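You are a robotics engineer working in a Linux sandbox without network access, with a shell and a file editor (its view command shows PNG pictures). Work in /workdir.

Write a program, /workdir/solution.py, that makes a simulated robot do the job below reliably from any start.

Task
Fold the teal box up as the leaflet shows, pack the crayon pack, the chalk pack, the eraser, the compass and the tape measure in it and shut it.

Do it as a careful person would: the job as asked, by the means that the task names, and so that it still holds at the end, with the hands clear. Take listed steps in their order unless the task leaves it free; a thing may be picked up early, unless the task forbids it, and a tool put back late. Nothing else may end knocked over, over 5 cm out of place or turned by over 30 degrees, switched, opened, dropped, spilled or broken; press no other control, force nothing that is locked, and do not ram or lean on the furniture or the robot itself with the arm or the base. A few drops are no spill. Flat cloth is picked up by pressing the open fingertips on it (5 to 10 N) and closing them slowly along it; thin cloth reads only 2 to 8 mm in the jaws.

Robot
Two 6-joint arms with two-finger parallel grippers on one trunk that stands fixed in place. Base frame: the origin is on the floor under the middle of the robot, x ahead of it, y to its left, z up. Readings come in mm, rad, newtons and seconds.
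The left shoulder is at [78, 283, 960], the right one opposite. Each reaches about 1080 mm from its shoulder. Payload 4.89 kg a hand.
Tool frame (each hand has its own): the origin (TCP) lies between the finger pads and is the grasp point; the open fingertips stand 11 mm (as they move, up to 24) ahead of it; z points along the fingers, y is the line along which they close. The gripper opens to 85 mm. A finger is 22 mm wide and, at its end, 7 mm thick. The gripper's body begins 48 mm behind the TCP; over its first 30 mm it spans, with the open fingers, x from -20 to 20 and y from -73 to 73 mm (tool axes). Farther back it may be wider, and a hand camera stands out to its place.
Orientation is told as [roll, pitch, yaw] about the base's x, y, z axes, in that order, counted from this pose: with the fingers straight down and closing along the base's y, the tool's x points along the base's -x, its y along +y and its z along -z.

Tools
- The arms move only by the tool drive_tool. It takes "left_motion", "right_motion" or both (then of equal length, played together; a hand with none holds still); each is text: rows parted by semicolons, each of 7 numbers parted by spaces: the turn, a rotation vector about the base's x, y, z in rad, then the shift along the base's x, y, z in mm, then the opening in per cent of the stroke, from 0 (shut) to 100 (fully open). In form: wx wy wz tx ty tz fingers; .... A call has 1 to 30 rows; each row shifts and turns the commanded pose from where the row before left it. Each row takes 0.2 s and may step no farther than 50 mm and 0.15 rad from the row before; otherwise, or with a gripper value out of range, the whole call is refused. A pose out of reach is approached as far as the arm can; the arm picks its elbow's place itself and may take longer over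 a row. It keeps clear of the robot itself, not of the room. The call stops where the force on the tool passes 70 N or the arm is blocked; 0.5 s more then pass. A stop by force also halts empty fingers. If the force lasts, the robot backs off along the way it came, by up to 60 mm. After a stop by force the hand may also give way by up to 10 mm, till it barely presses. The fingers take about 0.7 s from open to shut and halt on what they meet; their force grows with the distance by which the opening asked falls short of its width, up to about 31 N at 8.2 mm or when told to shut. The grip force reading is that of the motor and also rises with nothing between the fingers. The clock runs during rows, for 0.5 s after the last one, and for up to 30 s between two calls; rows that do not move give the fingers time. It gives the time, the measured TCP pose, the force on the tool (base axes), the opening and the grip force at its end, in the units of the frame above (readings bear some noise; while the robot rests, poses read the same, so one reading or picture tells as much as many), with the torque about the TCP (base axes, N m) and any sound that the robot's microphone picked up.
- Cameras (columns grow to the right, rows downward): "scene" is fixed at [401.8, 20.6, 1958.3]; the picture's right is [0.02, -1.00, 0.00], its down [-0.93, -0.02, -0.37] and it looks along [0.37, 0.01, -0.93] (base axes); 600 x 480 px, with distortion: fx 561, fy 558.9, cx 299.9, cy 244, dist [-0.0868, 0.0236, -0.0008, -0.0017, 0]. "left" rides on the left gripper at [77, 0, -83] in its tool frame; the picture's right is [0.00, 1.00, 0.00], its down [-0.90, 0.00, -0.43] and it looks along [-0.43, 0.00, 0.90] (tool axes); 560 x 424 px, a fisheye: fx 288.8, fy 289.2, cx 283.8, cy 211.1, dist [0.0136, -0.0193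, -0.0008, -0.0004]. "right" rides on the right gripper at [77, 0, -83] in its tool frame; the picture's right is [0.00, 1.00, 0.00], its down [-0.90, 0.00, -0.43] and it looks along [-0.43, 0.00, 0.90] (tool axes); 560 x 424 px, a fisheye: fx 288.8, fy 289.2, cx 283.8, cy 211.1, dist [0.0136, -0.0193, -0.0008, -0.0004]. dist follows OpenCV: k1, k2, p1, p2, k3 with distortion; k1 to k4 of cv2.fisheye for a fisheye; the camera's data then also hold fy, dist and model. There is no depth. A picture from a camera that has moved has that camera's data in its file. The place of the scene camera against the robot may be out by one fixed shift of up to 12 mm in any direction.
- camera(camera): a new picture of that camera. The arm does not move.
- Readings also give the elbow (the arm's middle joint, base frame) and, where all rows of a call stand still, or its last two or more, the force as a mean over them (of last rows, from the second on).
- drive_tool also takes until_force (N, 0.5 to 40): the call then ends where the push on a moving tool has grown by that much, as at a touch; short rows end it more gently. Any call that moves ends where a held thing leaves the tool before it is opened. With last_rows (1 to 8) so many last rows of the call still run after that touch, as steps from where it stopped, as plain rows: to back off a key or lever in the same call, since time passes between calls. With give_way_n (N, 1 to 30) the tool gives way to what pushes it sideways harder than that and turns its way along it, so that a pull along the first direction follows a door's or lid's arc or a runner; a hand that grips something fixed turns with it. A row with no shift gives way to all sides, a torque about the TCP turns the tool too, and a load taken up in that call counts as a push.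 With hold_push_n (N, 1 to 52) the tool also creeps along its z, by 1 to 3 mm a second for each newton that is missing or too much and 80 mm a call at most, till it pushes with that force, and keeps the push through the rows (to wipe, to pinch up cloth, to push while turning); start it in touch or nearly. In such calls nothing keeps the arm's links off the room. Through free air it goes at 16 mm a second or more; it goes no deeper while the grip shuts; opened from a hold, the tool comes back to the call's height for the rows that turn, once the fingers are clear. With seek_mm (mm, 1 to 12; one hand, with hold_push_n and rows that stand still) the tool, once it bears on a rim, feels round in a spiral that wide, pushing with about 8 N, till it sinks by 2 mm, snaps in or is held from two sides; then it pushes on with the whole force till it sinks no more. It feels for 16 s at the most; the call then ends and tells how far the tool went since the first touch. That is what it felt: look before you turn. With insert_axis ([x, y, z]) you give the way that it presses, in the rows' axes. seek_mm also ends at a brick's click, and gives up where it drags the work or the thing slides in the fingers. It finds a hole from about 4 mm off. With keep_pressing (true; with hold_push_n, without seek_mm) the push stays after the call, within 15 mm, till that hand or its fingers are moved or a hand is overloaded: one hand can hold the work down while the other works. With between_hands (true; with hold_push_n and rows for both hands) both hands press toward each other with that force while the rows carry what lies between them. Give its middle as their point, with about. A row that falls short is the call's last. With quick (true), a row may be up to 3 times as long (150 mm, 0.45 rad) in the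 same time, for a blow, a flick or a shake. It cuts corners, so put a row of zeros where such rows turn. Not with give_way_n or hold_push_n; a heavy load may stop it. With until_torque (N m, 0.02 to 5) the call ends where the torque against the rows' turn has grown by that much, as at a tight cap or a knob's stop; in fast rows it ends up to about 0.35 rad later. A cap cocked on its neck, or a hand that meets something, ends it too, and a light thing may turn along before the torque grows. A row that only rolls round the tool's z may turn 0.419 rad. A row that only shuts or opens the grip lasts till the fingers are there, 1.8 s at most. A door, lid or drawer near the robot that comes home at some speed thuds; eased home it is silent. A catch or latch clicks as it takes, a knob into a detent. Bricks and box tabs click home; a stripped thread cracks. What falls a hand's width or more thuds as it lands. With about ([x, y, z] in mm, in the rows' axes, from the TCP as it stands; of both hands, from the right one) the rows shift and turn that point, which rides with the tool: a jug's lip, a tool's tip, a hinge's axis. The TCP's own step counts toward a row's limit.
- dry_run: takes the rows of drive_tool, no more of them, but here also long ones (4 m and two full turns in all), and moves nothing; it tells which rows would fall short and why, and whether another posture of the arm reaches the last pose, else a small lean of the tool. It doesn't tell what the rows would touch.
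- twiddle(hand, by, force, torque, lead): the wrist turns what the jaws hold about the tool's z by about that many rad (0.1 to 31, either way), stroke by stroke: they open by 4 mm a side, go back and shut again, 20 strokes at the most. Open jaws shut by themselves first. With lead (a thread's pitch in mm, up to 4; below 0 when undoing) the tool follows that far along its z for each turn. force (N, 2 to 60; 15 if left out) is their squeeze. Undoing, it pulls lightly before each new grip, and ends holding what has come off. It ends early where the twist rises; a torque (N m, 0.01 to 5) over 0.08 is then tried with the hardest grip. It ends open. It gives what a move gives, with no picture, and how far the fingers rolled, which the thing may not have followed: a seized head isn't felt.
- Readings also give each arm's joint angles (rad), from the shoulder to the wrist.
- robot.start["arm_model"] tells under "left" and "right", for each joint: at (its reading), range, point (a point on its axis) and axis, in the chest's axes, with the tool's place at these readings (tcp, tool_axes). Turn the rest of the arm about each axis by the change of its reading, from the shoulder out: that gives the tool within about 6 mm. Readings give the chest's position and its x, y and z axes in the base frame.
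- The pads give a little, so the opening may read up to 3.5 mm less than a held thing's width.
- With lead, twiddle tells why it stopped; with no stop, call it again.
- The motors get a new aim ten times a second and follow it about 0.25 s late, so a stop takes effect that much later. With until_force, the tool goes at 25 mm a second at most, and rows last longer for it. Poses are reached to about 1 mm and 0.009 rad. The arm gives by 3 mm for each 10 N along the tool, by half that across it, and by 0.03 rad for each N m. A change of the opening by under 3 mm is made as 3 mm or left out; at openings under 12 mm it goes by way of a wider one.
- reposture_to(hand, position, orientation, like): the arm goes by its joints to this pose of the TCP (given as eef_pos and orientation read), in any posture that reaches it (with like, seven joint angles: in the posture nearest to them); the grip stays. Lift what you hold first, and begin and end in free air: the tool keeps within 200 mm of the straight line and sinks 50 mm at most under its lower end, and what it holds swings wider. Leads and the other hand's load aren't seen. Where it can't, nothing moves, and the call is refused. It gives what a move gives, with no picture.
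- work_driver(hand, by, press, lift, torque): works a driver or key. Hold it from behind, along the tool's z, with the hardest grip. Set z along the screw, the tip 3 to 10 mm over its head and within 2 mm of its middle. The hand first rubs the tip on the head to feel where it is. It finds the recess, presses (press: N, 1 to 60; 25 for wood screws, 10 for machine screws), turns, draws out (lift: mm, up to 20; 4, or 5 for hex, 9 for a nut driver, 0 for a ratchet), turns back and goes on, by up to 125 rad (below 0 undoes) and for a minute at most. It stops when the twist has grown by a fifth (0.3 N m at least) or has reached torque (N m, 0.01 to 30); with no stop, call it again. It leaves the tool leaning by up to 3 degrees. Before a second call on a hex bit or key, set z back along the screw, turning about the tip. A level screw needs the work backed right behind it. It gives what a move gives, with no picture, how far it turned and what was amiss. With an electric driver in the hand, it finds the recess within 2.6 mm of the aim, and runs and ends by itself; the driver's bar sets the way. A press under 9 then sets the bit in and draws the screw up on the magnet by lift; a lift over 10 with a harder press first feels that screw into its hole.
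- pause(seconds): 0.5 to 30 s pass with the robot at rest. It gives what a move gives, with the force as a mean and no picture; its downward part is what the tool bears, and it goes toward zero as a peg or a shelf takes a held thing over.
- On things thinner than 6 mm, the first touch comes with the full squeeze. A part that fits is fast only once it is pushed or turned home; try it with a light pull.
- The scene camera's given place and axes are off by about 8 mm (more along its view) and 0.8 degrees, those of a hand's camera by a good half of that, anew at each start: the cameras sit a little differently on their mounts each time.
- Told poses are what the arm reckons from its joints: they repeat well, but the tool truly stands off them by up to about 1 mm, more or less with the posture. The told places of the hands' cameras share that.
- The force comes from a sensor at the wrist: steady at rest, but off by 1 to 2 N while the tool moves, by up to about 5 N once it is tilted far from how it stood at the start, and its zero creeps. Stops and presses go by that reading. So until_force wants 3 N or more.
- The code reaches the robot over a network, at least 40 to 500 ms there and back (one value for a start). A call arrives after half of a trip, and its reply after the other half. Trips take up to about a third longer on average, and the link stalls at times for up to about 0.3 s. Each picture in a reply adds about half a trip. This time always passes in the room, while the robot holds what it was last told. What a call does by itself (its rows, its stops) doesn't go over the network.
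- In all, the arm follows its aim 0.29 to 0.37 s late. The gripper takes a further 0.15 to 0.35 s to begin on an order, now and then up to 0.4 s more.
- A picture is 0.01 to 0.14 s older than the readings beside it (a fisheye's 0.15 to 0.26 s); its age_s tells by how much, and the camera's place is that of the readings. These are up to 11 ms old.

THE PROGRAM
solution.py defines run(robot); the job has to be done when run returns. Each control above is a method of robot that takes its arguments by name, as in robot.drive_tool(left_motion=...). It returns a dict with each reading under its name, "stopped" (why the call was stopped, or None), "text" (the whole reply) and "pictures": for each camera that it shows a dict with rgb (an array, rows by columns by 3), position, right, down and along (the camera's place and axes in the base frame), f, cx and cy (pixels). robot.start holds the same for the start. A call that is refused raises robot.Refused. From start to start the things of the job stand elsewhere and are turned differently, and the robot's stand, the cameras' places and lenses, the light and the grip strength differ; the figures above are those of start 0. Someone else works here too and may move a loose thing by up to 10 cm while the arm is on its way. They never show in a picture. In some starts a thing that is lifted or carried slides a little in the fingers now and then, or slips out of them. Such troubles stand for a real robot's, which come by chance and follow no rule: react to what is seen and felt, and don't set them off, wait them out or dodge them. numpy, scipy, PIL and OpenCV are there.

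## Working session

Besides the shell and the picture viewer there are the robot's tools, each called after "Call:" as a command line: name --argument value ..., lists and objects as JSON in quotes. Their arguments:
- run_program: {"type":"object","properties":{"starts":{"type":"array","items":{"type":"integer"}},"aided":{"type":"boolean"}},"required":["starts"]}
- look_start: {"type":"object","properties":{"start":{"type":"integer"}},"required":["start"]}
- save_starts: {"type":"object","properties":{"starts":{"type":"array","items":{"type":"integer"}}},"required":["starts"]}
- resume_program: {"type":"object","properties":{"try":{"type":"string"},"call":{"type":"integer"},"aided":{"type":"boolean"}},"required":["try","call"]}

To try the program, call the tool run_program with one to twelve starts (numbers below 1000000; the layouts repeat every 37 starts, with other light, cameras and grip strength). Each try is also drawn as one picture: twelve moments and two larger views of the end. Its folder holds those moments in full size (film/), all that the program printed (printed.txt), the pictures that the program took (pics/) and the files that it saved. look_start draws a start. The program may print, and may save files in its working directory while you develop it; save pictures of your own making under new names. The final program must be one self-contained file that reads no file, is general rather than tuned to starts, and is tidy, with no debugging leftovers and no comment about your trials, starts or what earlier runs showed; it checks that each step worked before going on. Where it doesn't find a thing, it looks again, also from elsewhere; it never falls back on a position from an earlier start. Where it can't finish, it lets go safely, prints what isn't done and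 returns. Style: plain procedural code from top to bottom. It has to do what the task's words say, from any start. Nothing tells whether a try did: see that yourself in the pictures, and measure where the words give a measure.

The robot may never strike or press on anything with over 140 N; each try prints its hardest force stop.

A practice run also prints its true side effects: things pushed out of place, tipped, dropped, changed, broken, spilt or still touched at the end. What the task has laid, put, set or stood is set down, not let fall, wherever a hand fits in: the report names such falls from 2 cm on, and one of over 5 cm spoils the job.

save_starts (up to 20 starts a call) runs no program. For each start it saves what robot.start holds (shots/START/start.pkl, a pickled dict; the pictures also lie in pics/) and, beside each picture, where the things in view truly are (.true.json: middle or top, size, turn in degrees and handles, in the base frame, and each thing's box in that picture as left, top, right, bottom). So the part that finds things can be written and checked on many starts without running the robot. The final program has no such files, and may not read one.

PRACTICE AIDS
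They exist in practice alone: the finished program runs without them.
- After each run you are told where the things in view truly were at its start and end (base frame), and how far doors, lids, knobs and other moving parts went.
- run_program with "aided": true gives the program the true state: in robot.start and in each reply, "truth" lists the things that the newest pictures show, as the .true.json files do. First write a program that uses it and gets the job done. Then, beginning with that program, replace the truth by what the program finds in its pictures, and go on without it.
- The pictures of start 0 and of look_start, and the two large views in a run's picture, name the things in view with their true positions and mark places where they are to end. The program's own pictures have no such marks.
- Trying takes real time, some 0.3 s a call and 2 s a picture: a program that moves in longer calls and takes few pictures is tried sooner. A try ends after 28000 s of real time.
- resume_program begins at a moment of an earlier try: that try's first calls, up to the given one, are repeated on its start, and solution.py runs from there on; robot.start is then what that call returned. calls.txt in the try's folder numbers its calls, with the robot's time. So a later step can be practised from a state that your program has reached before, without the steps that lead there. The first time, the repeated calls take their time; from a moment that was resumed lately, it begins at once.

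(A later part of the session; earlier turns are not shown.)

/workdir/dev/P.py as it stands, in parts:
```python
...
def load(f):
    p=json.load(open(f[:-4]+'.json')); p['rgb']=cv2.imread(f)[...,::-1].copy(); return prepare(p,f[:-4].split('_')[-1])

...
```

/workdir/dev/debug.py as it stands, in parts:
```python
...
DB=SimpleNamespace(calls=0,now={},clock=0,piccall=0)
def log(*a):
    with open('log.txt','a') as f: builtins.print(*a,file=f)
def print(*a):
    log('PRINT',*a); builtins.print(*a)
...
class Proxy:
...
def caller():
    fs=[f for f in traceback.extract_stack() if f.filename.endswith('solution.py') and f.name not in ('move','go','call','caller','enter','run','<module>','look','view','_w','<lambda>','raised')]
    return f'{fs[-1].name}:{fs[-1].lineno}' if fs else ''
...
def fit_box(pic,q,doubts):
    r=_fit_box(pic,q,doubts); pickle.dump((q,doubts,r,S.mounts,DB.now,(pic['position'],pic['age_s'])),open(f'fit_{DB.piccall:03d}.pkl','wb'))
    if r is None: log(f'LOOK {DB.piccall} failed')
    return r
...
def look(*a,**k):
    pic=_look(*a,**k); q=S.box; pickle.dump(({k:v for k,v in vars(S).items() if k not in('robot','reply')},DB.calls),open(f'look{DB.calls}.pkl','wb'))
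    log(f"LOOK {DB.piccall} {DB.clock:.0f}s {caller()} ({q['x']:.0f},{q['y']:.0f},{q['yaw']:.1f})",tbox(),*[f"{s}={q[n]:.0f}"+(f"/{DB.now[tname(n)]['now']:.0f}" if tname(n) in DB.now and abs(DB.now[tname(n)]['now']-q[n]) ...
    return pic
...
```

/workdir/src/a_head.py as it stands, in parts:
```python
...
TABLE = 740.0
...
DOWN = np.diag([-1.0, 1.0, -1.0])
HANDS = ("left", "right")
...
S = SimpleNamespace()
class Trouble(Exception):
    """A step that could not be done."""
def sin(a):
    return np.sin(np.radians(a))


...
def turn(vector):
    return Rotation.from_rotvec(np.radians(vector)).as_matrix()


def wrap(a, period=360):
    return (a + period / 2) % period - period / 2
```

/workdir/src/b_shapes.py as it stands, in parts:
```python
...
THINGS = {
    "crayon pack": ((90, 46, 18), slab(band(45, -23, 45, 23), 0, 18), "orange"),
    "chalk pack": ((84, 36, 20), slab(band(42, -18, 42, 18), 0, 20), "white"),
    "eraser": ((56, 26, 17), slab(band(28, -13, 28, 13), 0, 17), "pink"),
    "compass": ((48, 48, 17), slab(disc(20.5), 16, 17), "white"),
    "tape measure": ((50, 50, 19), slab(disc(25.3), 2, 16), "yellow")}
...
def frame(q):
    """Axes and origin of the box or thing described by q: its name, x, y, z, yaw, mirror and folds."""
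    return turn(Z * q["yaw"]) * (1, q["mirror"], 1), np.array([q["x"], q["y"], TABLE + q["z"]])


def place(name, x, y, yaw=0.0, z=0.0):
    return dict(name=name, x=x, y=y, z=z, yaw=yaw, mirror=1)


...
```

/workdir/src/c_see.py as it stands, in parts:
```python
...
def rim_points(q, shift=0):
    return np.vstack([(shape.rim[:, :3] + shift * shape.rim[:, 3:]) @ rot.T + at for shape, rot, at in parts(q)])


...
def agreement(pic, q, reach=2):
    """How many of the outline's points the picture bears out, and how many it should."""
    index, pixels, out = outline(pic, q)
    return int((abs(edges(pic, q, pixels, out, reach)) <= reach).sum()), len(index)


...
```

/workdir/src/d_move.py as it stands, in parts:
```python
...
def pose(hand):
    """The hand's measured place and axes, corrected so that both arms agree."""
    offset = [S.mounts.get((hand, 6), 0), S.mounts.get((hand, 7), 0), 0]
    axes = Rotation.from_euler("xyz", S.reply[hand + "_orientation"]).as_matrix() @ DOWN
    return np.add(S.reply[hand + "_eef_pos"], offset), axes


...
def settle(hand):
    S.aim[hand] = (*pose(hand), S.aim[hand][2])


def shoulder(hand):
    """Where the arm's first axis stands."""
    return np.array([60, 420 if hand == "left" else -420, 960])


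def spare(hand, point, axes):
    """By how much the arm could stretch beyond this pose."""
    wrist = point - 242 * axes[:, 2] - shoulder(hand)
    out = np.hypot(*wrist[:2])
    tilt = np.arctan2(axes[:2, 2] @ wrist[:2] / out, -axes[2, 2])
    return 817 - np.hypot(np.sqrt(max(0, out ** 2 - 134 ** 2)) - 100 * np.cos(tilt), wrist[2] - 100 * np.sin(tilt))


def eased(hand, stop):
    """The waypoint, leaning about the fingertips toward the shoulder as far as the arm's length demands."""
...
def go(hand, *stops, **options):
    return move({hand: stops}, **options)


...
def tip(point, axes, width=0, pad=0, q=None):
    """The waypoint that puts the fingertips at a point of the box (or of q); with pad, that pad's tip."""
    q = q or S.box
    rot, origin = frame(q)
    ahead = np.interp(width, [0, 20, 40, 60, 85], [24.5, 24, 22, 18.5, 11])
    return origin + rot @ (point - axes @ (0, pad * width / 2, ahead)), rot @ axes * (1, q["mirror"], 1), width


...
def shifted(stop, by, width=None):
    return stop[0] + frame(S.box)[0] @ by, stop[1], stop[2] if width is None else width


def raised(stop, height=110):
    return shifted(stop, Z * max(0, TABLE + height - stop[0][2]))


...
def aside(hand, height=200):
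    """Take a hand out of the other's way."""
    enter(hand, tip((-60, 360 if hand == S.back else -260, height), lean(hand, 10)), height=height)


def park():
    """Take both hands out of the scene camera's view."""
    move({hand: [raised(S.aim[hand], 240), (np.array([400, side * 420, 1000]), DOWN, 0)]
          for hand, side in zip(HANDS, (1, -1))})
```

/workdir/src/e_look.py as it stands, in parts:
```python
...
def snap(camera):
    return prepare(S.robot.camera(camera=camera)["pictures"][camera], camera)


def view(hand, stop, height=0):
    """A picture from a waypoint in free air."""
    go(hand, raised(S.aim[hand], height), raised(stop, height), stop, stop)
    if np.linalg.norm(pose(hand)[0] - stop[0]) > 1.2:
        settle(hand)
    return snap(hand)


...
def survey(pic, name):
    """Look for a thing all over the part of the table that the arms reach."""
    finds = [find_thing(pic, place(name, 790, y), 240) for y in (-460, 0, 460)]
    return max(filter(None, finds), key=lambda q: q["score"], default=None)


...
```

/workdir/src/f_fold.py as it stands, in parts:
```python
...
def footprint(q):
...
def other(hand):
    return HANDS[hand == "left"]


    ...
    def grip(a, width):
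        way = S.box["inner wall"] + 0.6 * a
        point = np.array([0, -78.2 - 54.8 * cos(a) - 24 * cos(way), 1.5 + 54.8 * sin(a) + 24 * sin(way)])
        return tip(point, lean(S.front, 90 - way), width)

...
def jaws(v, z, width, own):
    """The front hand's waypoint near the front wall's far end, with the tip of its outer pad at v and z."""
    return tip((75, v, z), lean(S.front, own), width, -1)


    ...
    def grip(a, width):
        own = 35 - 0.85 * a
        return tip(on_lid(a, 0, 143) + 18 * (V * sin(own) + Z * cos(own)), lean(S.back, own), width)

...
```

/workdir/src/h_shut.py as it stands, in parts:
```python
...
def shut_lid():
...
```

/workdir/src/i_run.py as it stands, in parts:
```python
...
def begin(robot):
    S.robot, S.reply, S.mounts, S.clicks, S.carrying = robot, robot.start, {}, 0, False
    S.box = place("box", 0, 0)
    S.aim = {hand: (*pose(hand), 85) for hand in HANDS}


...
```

View /workdir/runs/057_start31/film.png

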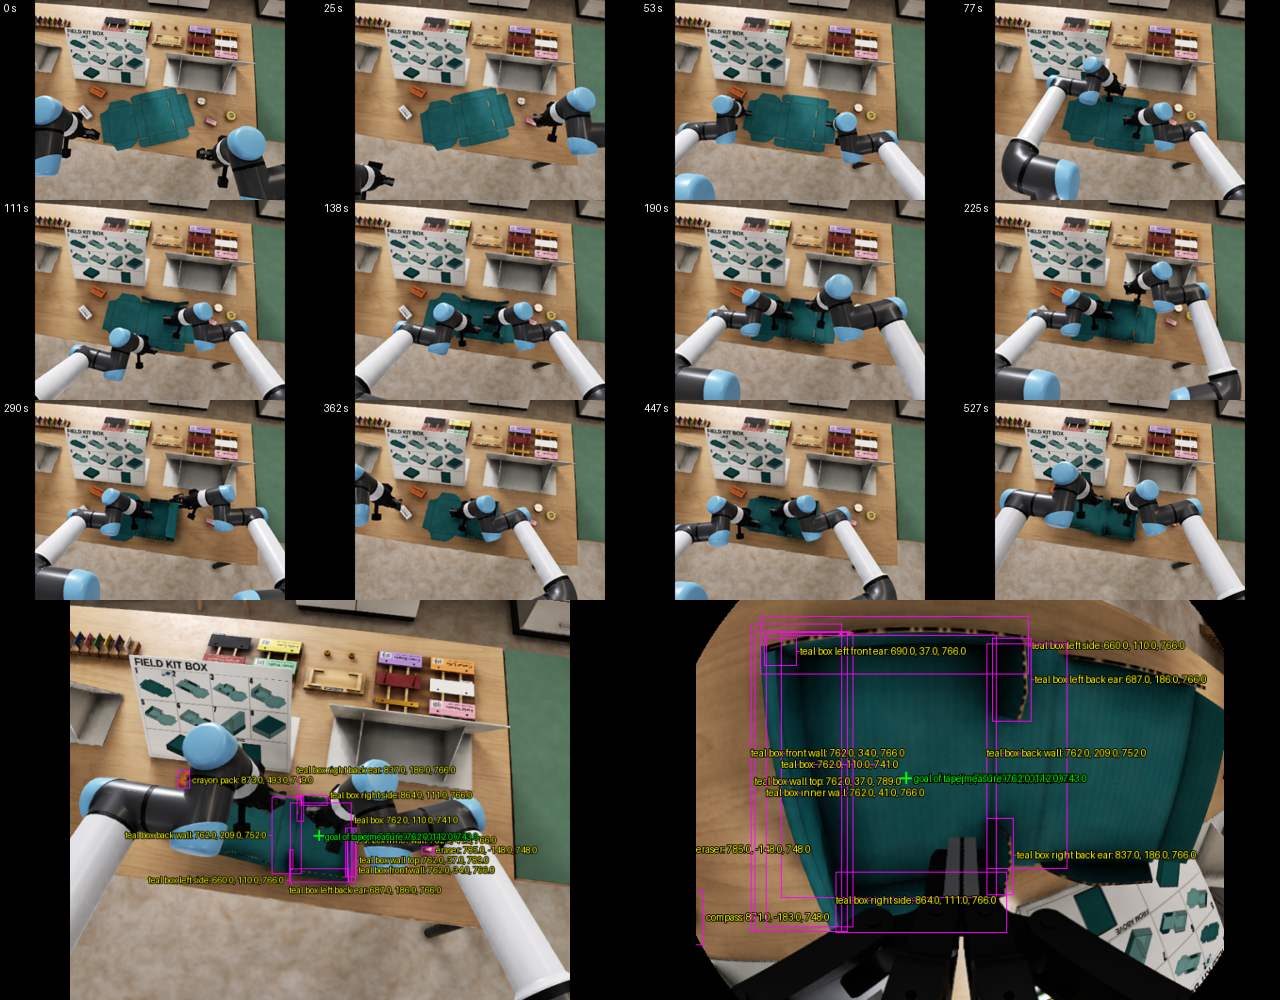

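```bash
cd /workdir && cat > src/g_pack.py <<'E'
# ---------------------------------------------------------------- packing

# Where each thing goes, lengthwise along u: u, v, how the jaws are turned on it, how far off its middle they grip.
BERTHS = {"tape measure": (43, -29, 90, 0), "compass": (44, 34, 90, 0), "crayon pack": (-39, 41, 0, 16),
          "chalk pack": (-37, -11, 0, 0), "eraser": (-30, -47, 90, 0)}


def berth(name, turned=0, z=3.0):
    rot, origin = frame(S.box)
    x, y, _ = origin + rot @ (BERTHS[name][0] * S.flip, BERTHS[name][1], 0)
    return place(name, x, y, S.box["yaw"] + turned, z)


def apart(a, b):
    return np.hypot(a["x"] - b["x"], a["y"] - b["y"])


def obstacles(but):
    tops = [(*point, TABLE + q["z"] + THINGS[name][0][2])
            for name, q in S.things.items() if q and name != but for point in footprint(q)]
    return np.vstack([rim_points(S.box), *tops])


def room(stop, points):
    """How far the gripper, with its camera, keeps from the points at a waypoint."""
    x, y, z = ((points - stop[0]) @ stop[1]).T
    up = 22 - z
    half = np.interp(up, [32, 38, 95, 105], [11, 20, 20, 45])
    wide = stop[2] / 2 + np.interp(up, [0, 25, 38, 45, 72], [7, 11, 21, 28, 42])
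    return np.max([abs(y) - wide, -x - half, x - half - 65 * (up > 85), -up], axis=0).min()


def headroom(a, b):
    """The height at which a hand, and what it holds, pass over everything between two places."""
    points = obstacles(None)
    near = np.linalg.norm(points[:, None, :2] - np.linspace(a[:2], b[:2], 15), axis=2).min(1) < 90
    return points[near, 2].max(initial=TABLE + 20) - TABLE + 42


def holding(q, pitch, gap):
    """The waypoint at which the jaws stand round a thing, with that gap to spare."""
    _, _, across, off = BERTHS[q["name"]]
    width = THINGS[q["name"]][0][0 if across else 1]
    return tip((off * S.flip, 0, 4 + 11 * abs(sin(pitch))), turn(Z * across) @ turn(V * pitch) @ DOWN, width + gap, q=q)


def ease(hand, stop, points):
    """How well a waypoint suits: room for the gripper, reach, and a wrist that is not turned far."""
    heading = (stop[0] - shoulder(hand))[:2]
    twist = abs(wrap(np.degrees(np.arctan2(*-stop[1][1::-1, 0]) - np.arctan2(*heading[::-1]))))
    return min(room(stop, points), 6) + min(spare(hand, *stop[:2]) - 15, 0) / 8 - twist / 90 - 99 * (twist > 135)


def choose_grasp(hand, q):
    """The thing's pose, turned as its symmetry allows, and the tool's pitch that make the best grasp."""
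    length, width, _ = THINGS[q["name"]][0]
    points = obstacles(q["name"])
    grasps = [(dict(q, yaw=q["yaw"] + turned), pitch)
              for turned in range(0, 360, 15 if length == width else 180) for pitch in range(-30, 31, 5)]
    return max(grasps, key=lambda grasp: ease(hand, holding(*grasp, 14), points) - abs(grasp[1]) / 12)


def spot(hand, guess, reach):
    """Look at a thing from above; where it is, or None."""
    stop = tip((0, 0, 170), DOWN, q=dict(guess, yaw=0))
    pic = view(hand, stop, headroom(S.aim[hand][0], stop[0]))
    return find_thing(pic, guess, reach)


def locate(name):
    """Find a thing where it was last seen, or else anywhere: the hand for it and its pose."""
    for attempt in range(3):
        guess = S.things[name]
        if guess:
            hand = HANDS[bool(guess["y"] < S.box["y"])]
            stand_off(other(hand))
            q = spot(hand, guess, 140)
            if q:
                S.things[name] = q
                return hand, q
        park()
        S.things[name] = survey(snap("scene"), name)
    raise Trouble(f"the {name} was not found")


def stand_off(hand):
    if abs(S.aim[hand][0][1] - S.box["y"]) < 230:
        aside(hand)


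def held(hand, width):
    return abs(S.reply[hand + "_opening"] - width) < 5


def pick(hand, q):
    """Grip a thing and lift it. Gives the pitch of the grasp, or None if the thing is not in the jaws."""
    for _ in range(3):
        q, pitch = choose_grasp(hand, q)
        stop = eased(hand, holding(q, pitch, 14))
        above = stop[0] - stop[1][:, 2] * 70, *stop[1:]
        seen = find_thing(view(hand, above, headroom(S.aim[hand][0], stop[0])), q, 30)
        if not seen:
            return None
        moved, S.things[q["name"]] = apart(seen, q), seen
        length, width, _ = THINGS[q["name"]][0]
        q = dict(seen, yaw=q["yaw"] + wrap(seen["yaw"] - q["yaw"], 180) * (length > width))
        if moved < 8:
            break
    stop = eased(hand, holding(q, pitch, 14))
    go(hand, *[(stop[0] - stop[1][:, 2] * 30, *stop[1:])] * 3)
    if not go(hand, stop, until_force=8):
        go(hand, *[(*stop[:2], 0)] * 3)
        if held(hand, stop[2] - 14):
            return pitch
        go(hand, stop)
    go(hand, (S.aim[hand][0] - stop[1][:, 2] * 70, *stop[1:]))
    return None


def set_down(hand, name, pitch):
    """Carry what the hand holds to its berth and set it down there, unless it is lost on the way."""
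    points = obstacles(name)
    turned = max((0, 180), key=lambda turned: ease(hand, holding(berth(name, turned), pitch, 6), points))
    stop = holding(berth(name, turned), pitch, 0)
    width, height = stop[2], headroom(S.aim[hand][0], stop[0])
    above = *raised(stop, 92)[:2], 0
    S.carrying = True
    go(hand, shifted(S.aim[hand], Z * 20), raised(S.aim[hand], height), raised(above, height), above, above, step=30)
    if held(hand, width):
        pic = snap(hand)
        S.box = fit_box(pic, S.box, {}) or S.box
        stop = holding(berth(name, turned), pitch, 0)
        go(hand, *[shifted(stop, Z * 30, 0)] * 3, step=30)
    if held(hand, width):
        go(hand, shifted(stop, -Z * 5, 0), until_force=5)
    S.carrying = False
    x, y, _ = pose(hand)[0]
    if held(hand, width):
        S.things[name] = berth(name)
        go(hand, *[(*S.aim[hand][:2], width + 6)] * 2)
    else:
        S.things[name] = place(name, x, y)
    go(hand, (S.aim[hand][0] - S.aim[hand][1][:, 2] * 60, *S.aim[hand][1:]))


def packed(name):
    return bool(S.things[name]) and apart(S.things[name], berth(name)) < 7


def pack_all():
    S.flip = -1 if S.box["y"] > 0 else 1
    for name in BERTHS:
        for _ in range(5):
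            hand, q = locate(name)
            pitch = pick(hand, q)
            if pitch is not None:
                set_down(hand, name, pitch)
                S.things[name] = find_thing(look(hand, 0, None, 170), berth(name), 30) or S.things[name]
                if packed(name):
                    break
        else:
            raise Trouble(f"the {name} could not be put in the box")


E
cat >> dev/debug.py <<'E'
_find_thing=find_thing
def find_thing(pic,guess,reach):
    q=_find_thing(pic,guess,reach); t=DB.now.get(guess['name'])
    if pic['camera']!='scene':
        pickle.dump((guess,reach,q,S.mounts,DB.now,(pic['position'],pic['age_s'])),open(f'fit_{DB.piccall:03d}t.pkl','wb'))
        log(f"FIND {DB.piccall} {DB.clock:.0f}s {caller()} {guess['name']}", q and f"({q['x']:.0f},{q['y']:.0f},{q['z']:.0f}) s{q['score']:.2f} a{agreement(pic,q,3)}", t and q and f"err({t['middle'][0]-q['x']:.1f},{t['middle'][1]-q['y']:.1f},{wrap(t['yaw']-q['yaw'],180):.0f}) z{t['middle'][2]-TABLE:.0f}", t and not q and (t['middle'],t.get('tilt')) or '')
    return q
E
dev/b 6 057_start31/stage4.pkl; python3 - <<'E'
import pickle
f=pickle.load(open('/workdir/runs/057_start31/fit_207.pkl','rb')); print(f[4].get('compass'), f[4].get('eraser'))
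E
cat > dev/extra.py <<'E'
def run(robot):
    robot=Proxy(robot); begin(robot); st,DB.calls=pickle.load(open('/workdir/runs/057_start31/look207.pkl','rb')); vars(S).update(st); S.reply=robot.start
    for h in HANDS: settle(h)
    log('STAGE 5')
    pack_all(); pickle.dump(({k:v for k,v in vars(S).items() if k not in('robot','reply')},DB.calls+2),open(f'stage6.pkl','wb')); log('STAGE 6 call',DB.calls+2)
    shut_lid(); park()
E
dev/b 6
```

```text
{'name': 'compass', 'centre': [871.0, -183.0, 748.0], 'size': [48.0, 48.0, 17.0], 'yaw': 179.0, 'tilt': 0, 'foot_top_z': [740.0, 757.0]} {'name': 'eraser', 'centre': [785.0, -148.0, 748.0], 'size': [56.0, 26.0, 17.0], 'yaw': -107.0, 'tilt': 0, 'foot_top_z': [740.0, 757.0]}
```

Call:
resume_program --try "057_start31" --call 209 --aided true

```text
start 31: the program crashed; ended at 534 s after 3 calls; force stops 0; side effects: none; picture: runs/058_start31/film.png
truly, at the start (base frame, mm): teal box middle [784.0, 133.0, 741.0], turned 21.0 degrees; crayon pack middle [873.0, 493.0, 749.0], turned -110.0 degrees; teal box inside top [783.0, 135.0, 743.0], turned 21.0 degrees; chalk pack middle [741.0, 526.0, 750.0], turned 52.0 degrees; eraser middle [785.0, -148.0, 748.0], turned -107.0 degrees; compass middle [898.0, -88.0, 748.0], turned 174.0 degrees; tape measure middle [836.0, -254.0, 749.0], turned -61.0 degrees; teal box left lid wing middle [604.0, 277.0, 741.0], turned to 0.0 degrees (shut 90.0, open 0.0); teal box lid flap middle [679.0, 401.0, 741.0], turned to 0.0 degrees (shut 90.0, open 0.0); teal box lid middle [713.0, 316.0, 741.0], turned to 0.0 degrees (shut 90.0, open 0.0); teal box left back ear middle [631.0, 181.0, 741.0], turned to 0.0 degrees (shut 90.0, open 0.0); teal box left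 front ear middle [704.0, -8.0, 741.0], turned to -0.0 degrees (shut 90.0, open 0.0); teal box back wall middle [747.0, 227.0, 741.0], turned to -0.0 degrees (shut 90.0, open 0.0); teal box right lid wing middle [819.0, 361.0, 741.0], turned to 0.0 degrees (shut 90.0, open 0.0); teal box left side middle [667.0, 88.0, 741.0], turned to 0.0 degrees (shut 90.0, open 0.0); teal box right back ear middle [864.0, 272.0, 741.0], turned to 0.0 degrees (shut 90.0, open 0.0)
truly, at the end (base frame, mm): teal box middle [762.0, 110.0, 741.0], turned 0.0 degrees; crayon pack middle [873.0, 493.0, 749.0], turned -110.0 degrees; teal box inside top [762.0, 112.0, 743.0], turned 0.0 degrees; chalk pack middle [741.0, 526.0, 750.0], turned 52.0 degrees; eraser middle [785.0, -148.0, 748.0], turned -107.0 degrees; compass middle [871.0, -183.0, 748.0], turned 179.0 degrees; tape measure middle [836.0, -254.0, 749.0], turned -61.0 degrees; teal box lid flap middle [762.0, 366.0, 843.0], turned to 44.5 degrees (shut 90.0, open 0.0); teal box left lid wing middle [666.0, 290.0, 811.0], turned to 94.9 degrees (shut 90.0, open 0.0); teal box lid middle [762.0, 295.0, 794.0], turned to -0.3 degrees (shut 90.0, open 0.0); teal box right lid wing middle [857.0, 290.0, 811.0], turned to 97.0 degrees (shut 90.0, open 0.0); ticket book leaflet middle [1063.0, -75.0, 873.0], turned 90.0 degrees; teal box wall top middle [762.0, 37.0, 789.0], turned to 92.8 degrees (shut 90.0, open 0.0); teal box front wall middle [762.0, 34.0, 766.0], turned to 89.4 degrees (shut 90.0, open 0.0); teal box back wall middle [762.0, 209.0, 752.0], turned to 26.0 degrees (shut 90.0, open 0.0); teal box left back ear middle [687.0, 186.0, 766.0], turned to 85.0 degrees (shut 90.0, open 0.0)
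truly, parts that move: teal box left lid wing turns from 90 (shut) to 0 (open) degrees: 0 at the start, 0 to 159.6 on the way, 94.9 at the end; teal box lid flap turns from 90 (shut) to 0 (open) degrees: 0 at the start, 0 to 89.4 on the way, 44.5 at the end; teal box lid turns from 90 (shut) to 0 (open) degrees: 0 at the start, -0.3 to 3.3 on the way, -0.3 at the end; teal box left back ear turns from 90 (shut) to 0 (open) degrees: 0 at the start, -39.5 to 148.3 on the way, 85 at the end; teal box left front ear turns from 90 (shut) to 0 (open) degrees: -0 at the start, -39.5 to 150.5 on the way, 89.6 at the end; teal box back wall turns from 90 (shut) to 0 (open) degrees: -0 at the start, -0.7 to 65.7 on the way, 26 at the end; teal box right lid wing turns from 90 (shut) to 0 (open) degrees: 0 at the start, 0 to 161.8 on the way, 97 at the end; teal box left side turns from 90 (shut) to 0 (open) degrees: 0 at the start, 0 to 149.3 on the way, 89.7 at the end
Traceback (most recent call last):
  File "solution.py", line 1245, in run
    pack_all(); pickle.dump(({k:v for k,v in vars(S).items() if k not in('robot','reply')},DB.calls+2),open(f'stage6.pkl','wb')); log('STAGE 6 call',DB.calls+2)
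    ~~~~~~~~^^
  File "solution.py", line 1065, in pack_all
    hand, q = locate(name)
              ~~~~~~^^^^^^
  File "solution.py", line 988, in locate
    q = spot(hand, guess, 140)
  File "solution.py", line 978, in spot
    return find_thing(pic, guess, reach)
  File "solution.py", line 1238, in find_thing
    log(f"FIND {DB.piccall} {DB.clock:.0f}s {caller()} {guess['name']}", q and f"({q['x']:.0f},{q['y']:.0f},{q['z']:.0f}) s{q['score']:.2f} a{agreement(pic,q,3)}", t and q and f"err({t['middle'][0]-q['x']:.1f},{t['middle'][1]-q['y']:.1f},{wrap(t['yaw']-q['yaw'],180):.0f}) z{t['middle'][2]-TABLE:.0f}", t and not q and (t['middle'],t.get('tilt')) or '')
                                                                                                                                                                                       ~^^^^^^^^^^
KeyError: 'middle'
```

```bash
cd /workdir && dev/l 058 31 "STAGE" 300 | sed -e 's/Fs=.*Nbe=[0-9/]*//; s/Fs=.*Nfe=[0-9/]*//' | grep "FIND\|STAGE\|!!\|UF\|fail" | cut -c1-150
```

```text
STAGE 5
```

```bash
cd /workdir && sed -i "s/t\['middle'\]/t['centre']/g" dev/debug.py && dev/b 6
```

```text
(no output)
```

Call:
resume_program --try "057_start31" --call 209 --aided true

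```text
start 31: the program ran to its end; ended at 720 s after 96 calls; force stops 0; side effects: none; picture: runs/059_start31/film.png
truly, at the start (base frame, mm): teal box middle [784.0, 133.0, 741.0], turned 21.0 degrees; crayon pack middle [873.0, 493.0, 749.0], turned -110.0 degrees; teal box inside top [783.0, 135.0, 743.0], turned 21.0 degrees; chalk pack middle [741.0, 526.0, 750.0], turned 52.0 degrees; eraser middle [785.0, -148.0, 748.0], turned -107.0 degrees; compass middle [898.0, -88.0, 748.0], turned 174.0 degrees; tape measure middle [836.0, -254.0, 749.0], turned -61.0 degrees; teal box left lid wing middle [604.0, 277.0, 741.0], turned to 0.0 degrees (shut 90.0, open 0.0); teal box lid flap middle [679.0, 401.0, 741.0], turned to 0.0 degrees (shut 90.0, open 0.0); teal box lid middle [713.0, 316.0, 741.0], turned to 0.0 degrees (shut 90.0, open 0.0); teal box left back ear middle [631.0, 181.0, 741.0], turned to 0.0 degrees (shut 90.0, open 0.0); teal box left front ear middle [704.0, -8.0, 741.0], turned to -0.0 degrees (shut 90.0, open 0.0); teal box back wall middle [747.0, 227.0, 741.0], turned to -0.0 degrees (shut 90.0, open 0.0); teal box right lid wing middle [819.0, 361.0, 741.0], turned to 0.0 degrees (shut 90.0, open 0.0); teal box left side middle [667.0, 88.0, 741.0], turned to 0.0 degrees (shut 90.0, open 0.0); teal box right back ear middle [864.0, 272.0, 741.0], turned to 0.0 degrees (shut 90.0, open 0.0)
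truly, at the end (base frame, mm): teal box middle [763.0, 109.0, 741.0], turned 0.0 degrees; crayon pack middle [797.0, 157.0, 752.0], turned 0.0 degrees; teal box inside top [763.0, 110.0, 743.0], turned 0.0 degrees; chalk pack middle [799.0, 99.0, 753.0], turned 0.0 degrees; eraser middle [793.0, 62.0, 751.0], turned 0.0 degrees; compass middle [720.0, 144.0, 751.0], turned -106.0 degrees; tape measure middle [720.0, 81.0, 752.0], turned 16.0 degrees; teal box left back ear middle [689.0, 182.0, 766.0], turned to 89.4 degrees (shut 90.0, open 0.0)
truly, parts that move: teal box left lid wing turns from 90 (shut) to 0 (open) degrees: 0 at the start, 0 to 94.9 on the way, 94.1 at the end; teal box lid flap turns from 90 (shut) to 0 (open) degrees: 0 at the start, 0 to 101.6 on the way, 85.8 at the end; teal box lid turns from 90 (shut) to 0 (open) degrees: 0 at the start, -0.3 to 93.1 on the way, 93.1 at the end; teal box left back ear turns from 90 (shut) to 0 (open) degrees: 0 at the start, 0 to 90 on the way, 89.4 at the end; teal box left front ear turns from 90 (shut) to 0 (open) degrees: -0 at the start, -0 to 89.6 on the way, 89.6 at the end; teal box back wall turns from 90 (shut) to 0 (open) degrees: -0 at the start, -0 to 90.5 on the way, 87.4 at the end; teal box right lid wing turns from 90 (shut) to 0 (open) degrees: 0 at the start, 0 to 97 on the way, 96 at the end; teal box left side turns from 90 (shut) to 0 (open) degrees: 0 at the start, 0 to 89.7 on the way, 89.7 at the end
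```

```bash
cd /workdir && dev/l 059 31 "STAGE" 300 | sed -e 's/Fs=.*Nbe=[0-9/]*//; s/Fs=.*Nfe=[0-9/]*//' | grep "FIND\|STAGE\|!!\|UF\|fail" | cut -c1-150
```

```text
STAGE 5
FIND 210 533s find_thing:1238 tape measure (836,-253,0) s0.64 a(32, 32) err(0.2,-1.0,-61) z9 
FIND 212 536s find_thing:1238 tape measure (836,-252,0) s0.61 a(28, 32) err(0.1,-2.3,-61) z9 
 m219 552s set_down:1046 r[-43 -28 25] F[0 0 2] o53  fw=89 top=93 in=86 bw=26 d(0.8,0.4,-0.1) stopped in row 1 (right hand): UF
FIND 223 559s find_thing:1238 tape measure (717,81,3) s0.62 a(32, 32) err(1.1,1.2,16) z12 
FIND 225 562s find_thing:1238 compass (871,-184,0) s0.94 a(20, 20) err(-0.3,1.5,-1) z8 
FIND 227 564s find_thing:1238 compass (871,-184,0) s0.91 a(19, 19) err(-0.0,0.8,-1) z8 
 m234 580s set_down:1046 r[-43 34 24] F[0 0 2] o47  fw=89 top=93 in=86 bw=26 d(0.1,0.6,-0.0) stopped in row 1 (right hand): UF
FIND 238 586s find_thing:1238 compass (719,144,3) s0.90 a(21, 21) err(0.2,0.8,74) z11 
FIND 241 591s find_thing:1238 crayon pack (875,491,0) s0.93 a(32, 32) err(-1.6,1.9,-0) z9 
FIND 243 596s find_thing:1238 crayon pack (873,488,0) s0.91 a(31, 32) err(0.4,5.4,-0) z9 
 m250 613s set_down:1046 l[22 40 26] F[0 0 0] o45  fw=89 top=93 in=86 bw=26 d(1.2,0.8,0.2) stopped in row 1 (left hand): UF
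FIND 254 618s find_thing:1238 crayon pack (801,152,3) s0.85 a(24, 32) err(-6.2,0.9,0) z12 
FIND 256 622s find_thing:1238 chalk pack (744,526,0) s0.90 a(28, 28) err(-2.6,0.5,0) z10 
FIND 258 625s find_thing:1238 chalk pack (742,526,0) s0.91 a(26, 28) err(-1.2,0.4,2) z10 
 m265 641s set_down:1046 l[38 -11 27] F[0 0 1] o36  fw=89 top=93 in=86 bw=26 d(1.9,0.8,0.6) stopped in row 1 (left hand): UF
FIND 269 646s find_thing:1238 chalk pack (803,98,3) s0.89 a(28, 28) err(-4.8,1.5,-1) z13 
FIND 272 651s find_thing:1238 eraser (786,-149,0) s0.91 a(20, 20) err(-0.5,0.5,-0) z8 
FIND 274 654s find_thing:1238 eraser (786,-148,0) s0.85 a(20, 20) err(-0.5,0.2,-0) z8 
FIND 285 676s find_thing:1238 eraser (795,63,3) s0.87 a(20, 20) err(-3.9,1.4,-1) z11 
STAGE 6 call 287
```

```bash
cd /workdir; ls; ls src dev; wc -l src/*.py; cat dev/b; cat dev/extra.py
```

```text
dev
pics
runs
shots
solution.py
src
start0
v
dev:
P.py
__pycache__
avg.py
b
cam.py
debug.py
edge.py
extra.py
geo.py
h
kin.py
l
lib.py
mont.py
room.py
st.py
top.py
zoom.py

src:
a_head.py
b_shapes.py
c_see.py
d_move.py
e_look.py
f_fold.py
g_pack.py
h_shut.py
i_run.py
   43 src/a_head.py
  113 src/b_shapes.py
  149 src/c_see.py
  154 src/d_move.py
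  101 src/e_look.py
  351 src/f_fold.py
  164 src/g_pack.py
   47 src/h_shut.py
   28 src/i_run.py
 1150 total
#!/bin/bash
# b [final | LAST [RESUME pickle]]
cd /workdir; cat src/[a-y]_*.py > solution.py
if [ "$1" != final ]; then cat dev/debug.py >> solution.py; echo "LAST=${1:-9}; RESUME='${2:+/workdir/runs/$2}'" >> solution.py; [ -f dev/extra.py ] && cat dev/extra.py >> solution.py; fi
python3 -m pyflakes solution.py 2>/dev/null | grep -v redefinition; python3 -c "import runpy; runpy.run_path('solution.py')"
def run(robot):
    robot=Proxy(robot); begin(robot); st,DB.calls=pickle.load(open('/workdir/runs/057_start31/look207.pkl','rb')); vars(S).update(st); S.reply=robot.start
    for h in HANDS: settle(h)
    log('STAGE 5')
    pack_all(); pickle.dump(({k:v for k,v in vars(S).items() if k not in('robot','reply')},DB.calls+2),open(f'stage6.pkl','wb')); log('STAGE 6 call',DB.calls+2)
    shut_lid(); park()
```

```bash
cd /workdir; cat src/a_head.py src/b_shapes.py
```

```text
"""Fold the teal mailer box, pack five things into it and shut it.

Box frame (mm): origin on the table under the middle of the box's floor, u away from the
robot, v toward the lid, z up. Where the lid lies to the robot's right, the frame is a mirror
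image and the hands swap their parts. Angles are in degrees; a fold angle is 0 when flat.
"""
import re
from types import SimpleNamespace

import cv2
import numpy as np
from scipy.spatial.transform import Rotation

TABLE = 740.0
U, V, Z = np.eye(3)
DOWN = np.diag([-1.0, 1.0, -1.0])
HANDS = ("left", "right")
SIDES = (("far", 1), ("near", -1))

# What the program knows as it goes: the last reply, the hands' aims, the box, the cameras.
S = SimpleNamespace()


class Trouble(Exception):
    """A step that could not be done."""


def sin(a):
    return np.sin(np.radians(a))


def cos(a):
    return np.cos(np.radians(a))


def turn(vector):
    return Rotation.from_rotvec(np.radians(vector)).as_matrix()


def wrap(a, period=360):
    return (a + period / 2) % period - period / 2


# ---------------------------------------------------------------- shapes

def slab(outline, low, high, cuts="", bare=False):
    """A convex slab as half-spaces, with points along its rims. Edges marked x are cuts without colour."""
    a = np.array(outline, float)
    step = np.roll(a, -1, 0) - a
    length = np.linalg.norm(step, axis=1)
    along = step / length[:, None]
    out = along[:, ::-1] * (1, -1)
    out *= np.sign(((a - a.mean(0)) * out).sum(1))[:, None]
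    planes, painted = np.zeros((18, 4)), np.full(18, not bare)
    planes[:2] = (0, 0, 1, high), (0, 0, -1, -low)
    planes[2:len(a) + 2, :2], planes[2:len(a) + 2, 3] = out, (out * a).sum(1)
    for i, mark in enumerate(cuts):
        painted[i + 2] = mark != "x"
        planes[i + 2, 3] += mark != "x"
    rim = [(*(a[i] + step[i] * (k + 0.5) / n), z, *along[i], 0)
           for i, n in enumerate(np.ceil(length / 9).astype(int)) for k in range(n) for z in (low, high)]
    return SimpleNamespace(planes=planes, painted=painted, rim=np.array(rim), outline=a)


def band(half0, v0, half1, v1):
    return [(-half0, v0), (half0, v0), (half1, v1), (-half1, v1)]


def disc(radius):
    return [(radius * cos(a), radius * sin(a)) for a in np.arange(0, 360, 22.5)]


def make_blank():
    """The panels of the box: name -> (shape, parent, a point of its crease, the way it sticks out)."""
    def panel(outline, cuts, parent=None, u=0, v=0, out=U):
        return slab(outline, 0, 3, cuts), parent, np.array([u, v, 1.5]), out

    panels = {
        "floor": panel(band(101.3, -78.2, 101.3, 75), "----"),
        "front wall": panel(band(102, -78.2, 102, -126.2), "-x-x", "floor", 0, -78.2, -V),
        "wall top": panel(band(99, -126.2, 99, -133), "-x-x", "front wall", 0, -126.2, -V),
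        "inner wall": panel(band(98.8, -133, 96, -178.2), "-xxx", "wall top", 0, -133, -V),
        "back wall": panel(band(101, 75, 101, 123), "-x-x", "floor", 0, 75, V),
        "lid": panel(band(97, 123, 97, 266), "----", "back wall", 0, 123, V),
        "flap": panel(band(92.3, 266, 81, 306.5), "-xxx", "lid", 0, 266, V)}
    for end, s in SIDES:
        side = np.array([(101.3, -75), (149.7, -75), (149.7, 71.5), (101.3, 71.5)]) * (s, 1)
        front = np.array([(106, -75), (147.7, -75), (147.7, -114), (138, -133.7), (106, -133.7)]) * (s, 1)
        back = np.array([(106, 71.5), (147.7, 71.5), (147.7, 107), (138, 127.2), (106, 127.2)]) * (s, 1)
        wing = np.array([(97, 260), (97, 129.5), (112, 136.5), (125.5, 152), (137.2, 175), (137.2, 244.5)]) * (s, 1)
        tab = np.array([(38, -178), (74, -178), (74, -181), (38, -181)]) * (s, 1)
        slot = np.array([(38.2, -73.5), (74.2, -73.5), (74.2, -68.5), (38.2, -68.5)]) * (s, 1)
        panels[end + " slot"] = slab(slot, 2.9, 3.1, bare=True), "floor", Z, U
        panels[end + " tab"] = panel(tab, "-xxx", "inner wall", 0, -178, -V)
        panels[end + " side"] = panel(side, "-x--", "floor", s * 101.3, 0, s * U)
        panels[end + " front ear"] = panel(front, "-xxxx", end + " side", 0, -75, -V)
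        panels[end + " back ear"] = panel(back, "-xxxx", end + " side", 0, 71.5, V)
        panels[end + " wing"] = panel(wing, "-xxxxx", "lid", s * 97, 0, s * U)
    return panels


PANELS = make_blank()

# The things to pack: size, the part of them that the cameras go by, and its colour.
THINGS = {
    "crayon pack": ((90, 46, 18), slab(band(45, -23, 45, 23), 0, 18), "orange"),
    "chalk pack": ((84, 36, 20), slab(band(42, -18, 42, 18), 0, 20), "white"),
    "eraser": ((56, 26, 17), slab(band(28, -13, 28, 13), 0, 17), "pink"),
    "compass": ((48, 48, 17), slab(disc(20.5), 16, 17), "white"),
    "tape measure": ((50, 50, 19), slab(disc(25.3), 2, 16), "yellow")}

WOOD = np.array([180, 140, 100], np.float32)


def frame(q):
    """Axes and origin of the box or thing described by q: its name, x, y, z, yaw, mirror and folds."""
    return turn(Z * q["yaw"]) * (1, q["mirror"], 1), np.array([q["x"], q["y"], TABLE + q["z"]])


def place(name, x, y, yaw=0.0, z=0.0):
    return dict(name=name, x=x, y=y, z=z, yaw=yaw, mirror=1)


def parts(q):
    """The slabs of the box or thing, each with its turn and shift in the base frame."""
    base = frame(q)
    if q["name"] in THINGS:
        return [(THINGS[q["name"]][1], *base)]
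    placed = {}
    for name, (shape, parent, crease, out) in PANELS.items():
        rot, shift = placed[parent][1:] if parent else base
        fold = turn(np.array([out[1], -out[0], 0]) * q.get(name, 0))
        placed[name] = shape, rot @ fold, shift + rot @ (crease - fold @ crease)
    return list(placed.values())


def cast(q, origin, points):
    """For the rays from origin through points: how far they get, and whether they meet colour."""
    placed = parts(q)
    count = max(len(shape.outline) for shape, _, _ in placed) + 2
    normals = np.array([shape.planes[:count, :3] @ rot.T for shape, rot, _ in placed])
    gaps = np.array([shape.planes[:count, 3] - n @ (origin - shift) for (shape, _, shift), n in zip(placed, normals)])
    rays = points - origin
    rays /= np.linalg.norm(rays, axis=1, keepdims=True)
    rates = (rays @ normals.reshape(-1, 3).T).reshape(len(rays), *gaps.shape)
    with np.errstate(divide="ignore", invalid="ignore"):
        times = gaps / rates
    entries = np.where(rates < 0, times, -np.inf)
    depth = entries.max(2)
    depth[(depth > np.where(rates > 0, times, np.inf).min(2)) | (depth < 0)] = np.inf
    first = depth.argmin(1)
    face = entries[np.arange(len(rays)), first].argmax(1)
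    depth = depth.min(1)
    return depth, np.array([shape.painted for shape, _, _ in placed])[first, face] & np.isfinite(depth)
```

```bash
cd /workdir; cat src/c_see.py
```

```text
# ---------------------------------------------------------------- seeing

def eye(pic, q):
    """Place and axes of a picture's camera, with the correction of its mount that q or S holds."""
    mount = np.array([q.get((pic["camera"], i), S.mounts.get((pic["camera"], i), 0.0)) for i in range(8)])
    axes = np.array([pic["right"], pic["down"], pic["along"]], float)
    return pic["position"] + mount[:3] @ axes + (*mount[6:], 0), turn(mount[3:6]) @ axes


def project(pic, q, points):
    origin, axes = eye(pic, q)
    x, y, z = np.moveaxis((points - origin) @ axes.T, -1, 0)
    k = pic["dist"]
    if pic["model"] == "fisheye":
        r = np.hypot(x, y) + 1e-9
        t = np.arctan2(r, z)
        scale = t * np.polyval([k[3], k[2], k[1], k[0], 1], t * t) / r
        a, b = x * scale, y * scale
    else:
        x, y = x / z, y / z
        r = x * x + y * y
        scale = np.polyval([k[4], k[1], k[0], 1], r)
        a = x * scale + 2 * k[2] * x * y + k[3] * (r + 2 * x * x)
        b = y * scale + 2 * k[3] * x * y + k[2] * (r + 2 * y * y)
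    return np.stack([pic["cx"] + pic["f"] * a, pic["cy"] + pic["fy"] * b], -1)


def sample(image, pixels, outside=0):
    pixels = pixels.astype(np.float32)
    return cv2.remap(image, pixels[..., 0], pixels[..., 1], cv2.INTER_LINEAR, borderValue=outside)


def ramp(value, low, high):
    return np.clip((value - low) / (high - low), 0, 1).astype(np.float32)


def prepare(pic, camera):
    """Add to a picture how much each pixel looks like each colour, and where the grippers hide things."""
    rgb = cv2.GaussianBlur(pic["rgb"].astype(np.float32), (0, 0), 0.7)
    hue = -np.diff(np.log(rgb + 6), axis=2)
    wood = rgb[(np.linalg.norm(hue + np.diff(np.log(WOOD)), axis=2) < 0.17) & (rgb[..., 0] > 70)]
    if len(wood) > 4000:
        rgb *= WOOD / np.median(wood, 0)
    red, green, blue = np.moveaxis(rgb, -1, 0)
    teal = ramp((green - red) / (green + red + 12), 0.04, 0.34) * (blue > 0.7 * green - 3)
    like = {"teal": teal,
            "orange": ramp(red - green, 54, 78) * ramp(green - blue, 5, 20),
            "pink": ramp(red - green, 15, 35) * ramp(green - blue, 20, 0),
            "yellow": ramp((green - blue) / (green + blue + 30), 0.22, 0.34) * ramp(green / (red + 1), 0.7, 0.8),
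            "white": ramp((np.ptp(rgb, axis=2)) / (rgb.max(2) + 1), 0.36, 0.16) * ramp(green, 55, 85)}
    dark = ((rgb.max(2) < 42) & (teal < 0.4)).astype(np.uint8)
    hidden = cv2.dilate(cv2.morphologyEx(dark, cv2.MORPH_OPEN, np.ones((7, 7))), np.ones((9, 9)))
    return dict(pic, camera=camera, like=like, chroma=(green + blue) / 2 - red, hidden=hidden)


def colour(q):
    return THINGS[q["name"]][2] if q["name"] in THINGS else "teal"


def search(pic, q, reach, yaws):
    """Where, within reach of q and at one of the yaws, its silhouette matches best: (score, pose)."""
    cell, half, height = (2, 60, 14) if q["name"] in THINGS else (5, 330, 3)

    def grid(size):
        x, y = np.meshgrid(*[np.arange(-(size // cell), size // cell + 1) * cell] * 2, indexing="ij")
        return np.stack([q["x"] + x, q["y"] + y, np.full(x.shape, TABLE + q["z"] + height)], -1)

    seen, patch = sample(pic["like"][colour(q)], project(pic, q, grid(half + reach))), grid(half)
    best = -1, q
    for yaw in yaws:
        mask = cast(dict(q, yaw=yaw), eye(pic, q)[0], patch.reshape(-1, 3))[1].reshape(patch.shape[:2])
        mask = mask.astype(np.float32)
        ring = cv2.dilate(mask, np.ones((9, 9))) - mask
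        scores = cv2.matchTemplate(seen, mask / mask.sum() - ring / ring.sum(), cv2.TM_CCORR)
        i, j = (np.array(np.unravel_index(scores.argmax(), scores.shape)) - len(scores) // 2) * cell
        if scores.max() > best[0]:
            best = float(scores.max()), dict(q, x=q["x"] + i, y=q["y"] + j, yaw=yaw)
    return best


def rim_points(q, shift=0):
    return np.vstack([(shape.rim[:, :3] + shift * shape.rim[:, 3:]) @ rot.T + at for shape, rot, at in parts(q)])


def outline(pic, q):
    """The rim points at which the picture should show the colour end, and the way out of it."""
    origin, points = eye(pic, q)[0], rim_points(q)
    rays = points - origin
    dist = np.linalg.norm(rays, axis=1)
    across = np.cross(rays, rim_points(q, 1) - points)
    across /= np.linalg.norm(across, axis=1, keepdims=True) + 1e-9
    wide = across * (1.4 * dist / pic["f"])[:, None]
    depth, met = cast(q, origin, np.vstack([points - wide, points - across / 8, points + across / 8, points + wide]))
    depth, met = depth.reshape(4, -1), met.reshape(4, -1)
    sign = met[1].astype(int) - met[2]
    pixels = project(pic, q, points)
    keep = (sign != 0) & (met[0] == met[1]) & (met[2] == met[3]) & (abs(depth[1:3].min(0) - dist) < 5)
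    keep &= sample(pic["hidden"], pixels[None], 1)[0] == 0
    tangent = project(pic, q, rim_points(q, 1)) - pixels
    out = tangent[:, ::-1] * (1, -1) / (np.linalg.norm(tangent, axis=1, keepdims=True) + 1e-9)
    out *= np.sign(((project(pic, q, points + across * sign[:, None]) - pixels) * out).sum(1))[:, None]
    return np.flatnonzero(keep), pixels[keep], out[keep]


def edges(pic, q, pixels, out, reach):
    """How many pixels outward the colour really ends at each of these points; nan where it doesn't."""
    if not len(pixels):
        return np.zeros(0)
    offsets = np.arange(-reach - 3, reach + 3.1, 0.5)
    lines = pixels[:, None] + out[:, None] * offsets[:, None]
    like = sample(pic["like"][colour(q)], lines)
    fall = (like[:, :-6] - like[:, 6:])[:, 3:-3] * (sample(pic["hidden"], lines, 1)[:, 6:-6] == 0)
    at = (fall * (1 - 0.4 * abs(offsets[6:-6]) / reach)).argmax(1)
    rows = np.arange(len(at))[:, None]
    sharp = sample(pic["chroma"], lines) if colour(q) == "teal" else like
    near = at[:, None] + 6 + np.arange(-4, 5)
    slope = np.maximum(sharp[rows, near - 1] - sharp[rows, near + 1], 0) ** 2 + 1e-9
    return np.where(fall[rows[:, 0], at] > 0.35, (slope * offsets[near]).sum(1) / slope.sum(1), np.nan)


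def agreement(pic, q, reach=2):
    """How many of the outline's points the picture bears out, and how many it should."""
    index, pixels, out = outline(pic, q)
    return int((abs(edges(pic, q, pixels, out, reach)) <= reach).sum()), len(index)


def fit(pics, q, spread, reaches=(12, 7, 4, 3, 2)):
    """Adjust the entries of q named in spread, each about that unsure, till the outline meets the edges."""
    names, sigma = list(spread), np.array(list(spread.values()), float)
    prior, q = np.array([q[n] for n in names], float), dict(q)
    for reach in reaches:
        errors, slopes = [], []
        for pic in pics:
            index, pixels, out = outline(pic, q)
            offset = edges(pic, q, pixels, out, reach)
            ok = np.isfinite(offset)
            moved = [{**q, n: q[n] + 0.05} for n in names]
            shifts = [project(pic, m, rim_points(m)[index[ok]]) - pixels[ok] for m in moved]
            slopes.append(np.array([(s * out[ok]).sum(1) / 0.05 for s in shifts]).T)
            errors.append(offset[ok])
        errors, slopes = np.concatenate(errors), np.vstack(slopes)
        pull, change = (prior - [q[n] for n in names]) / sigma ** 2, np.zeros(len(names))
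        for scale in (reach, reach / 2, reach / 4, reach / 4):
            weighted = slopes.T / (1 + ((errors - slopes @ change) / scale) ** 2) ** 2
            change = np.linalg.solve(weighted @ slopes + np.diag(sigma ** -2), weighted @ errors + pull)
        q.update({n: q[n] + c for n, c in zip(names, change)})
    return q
```

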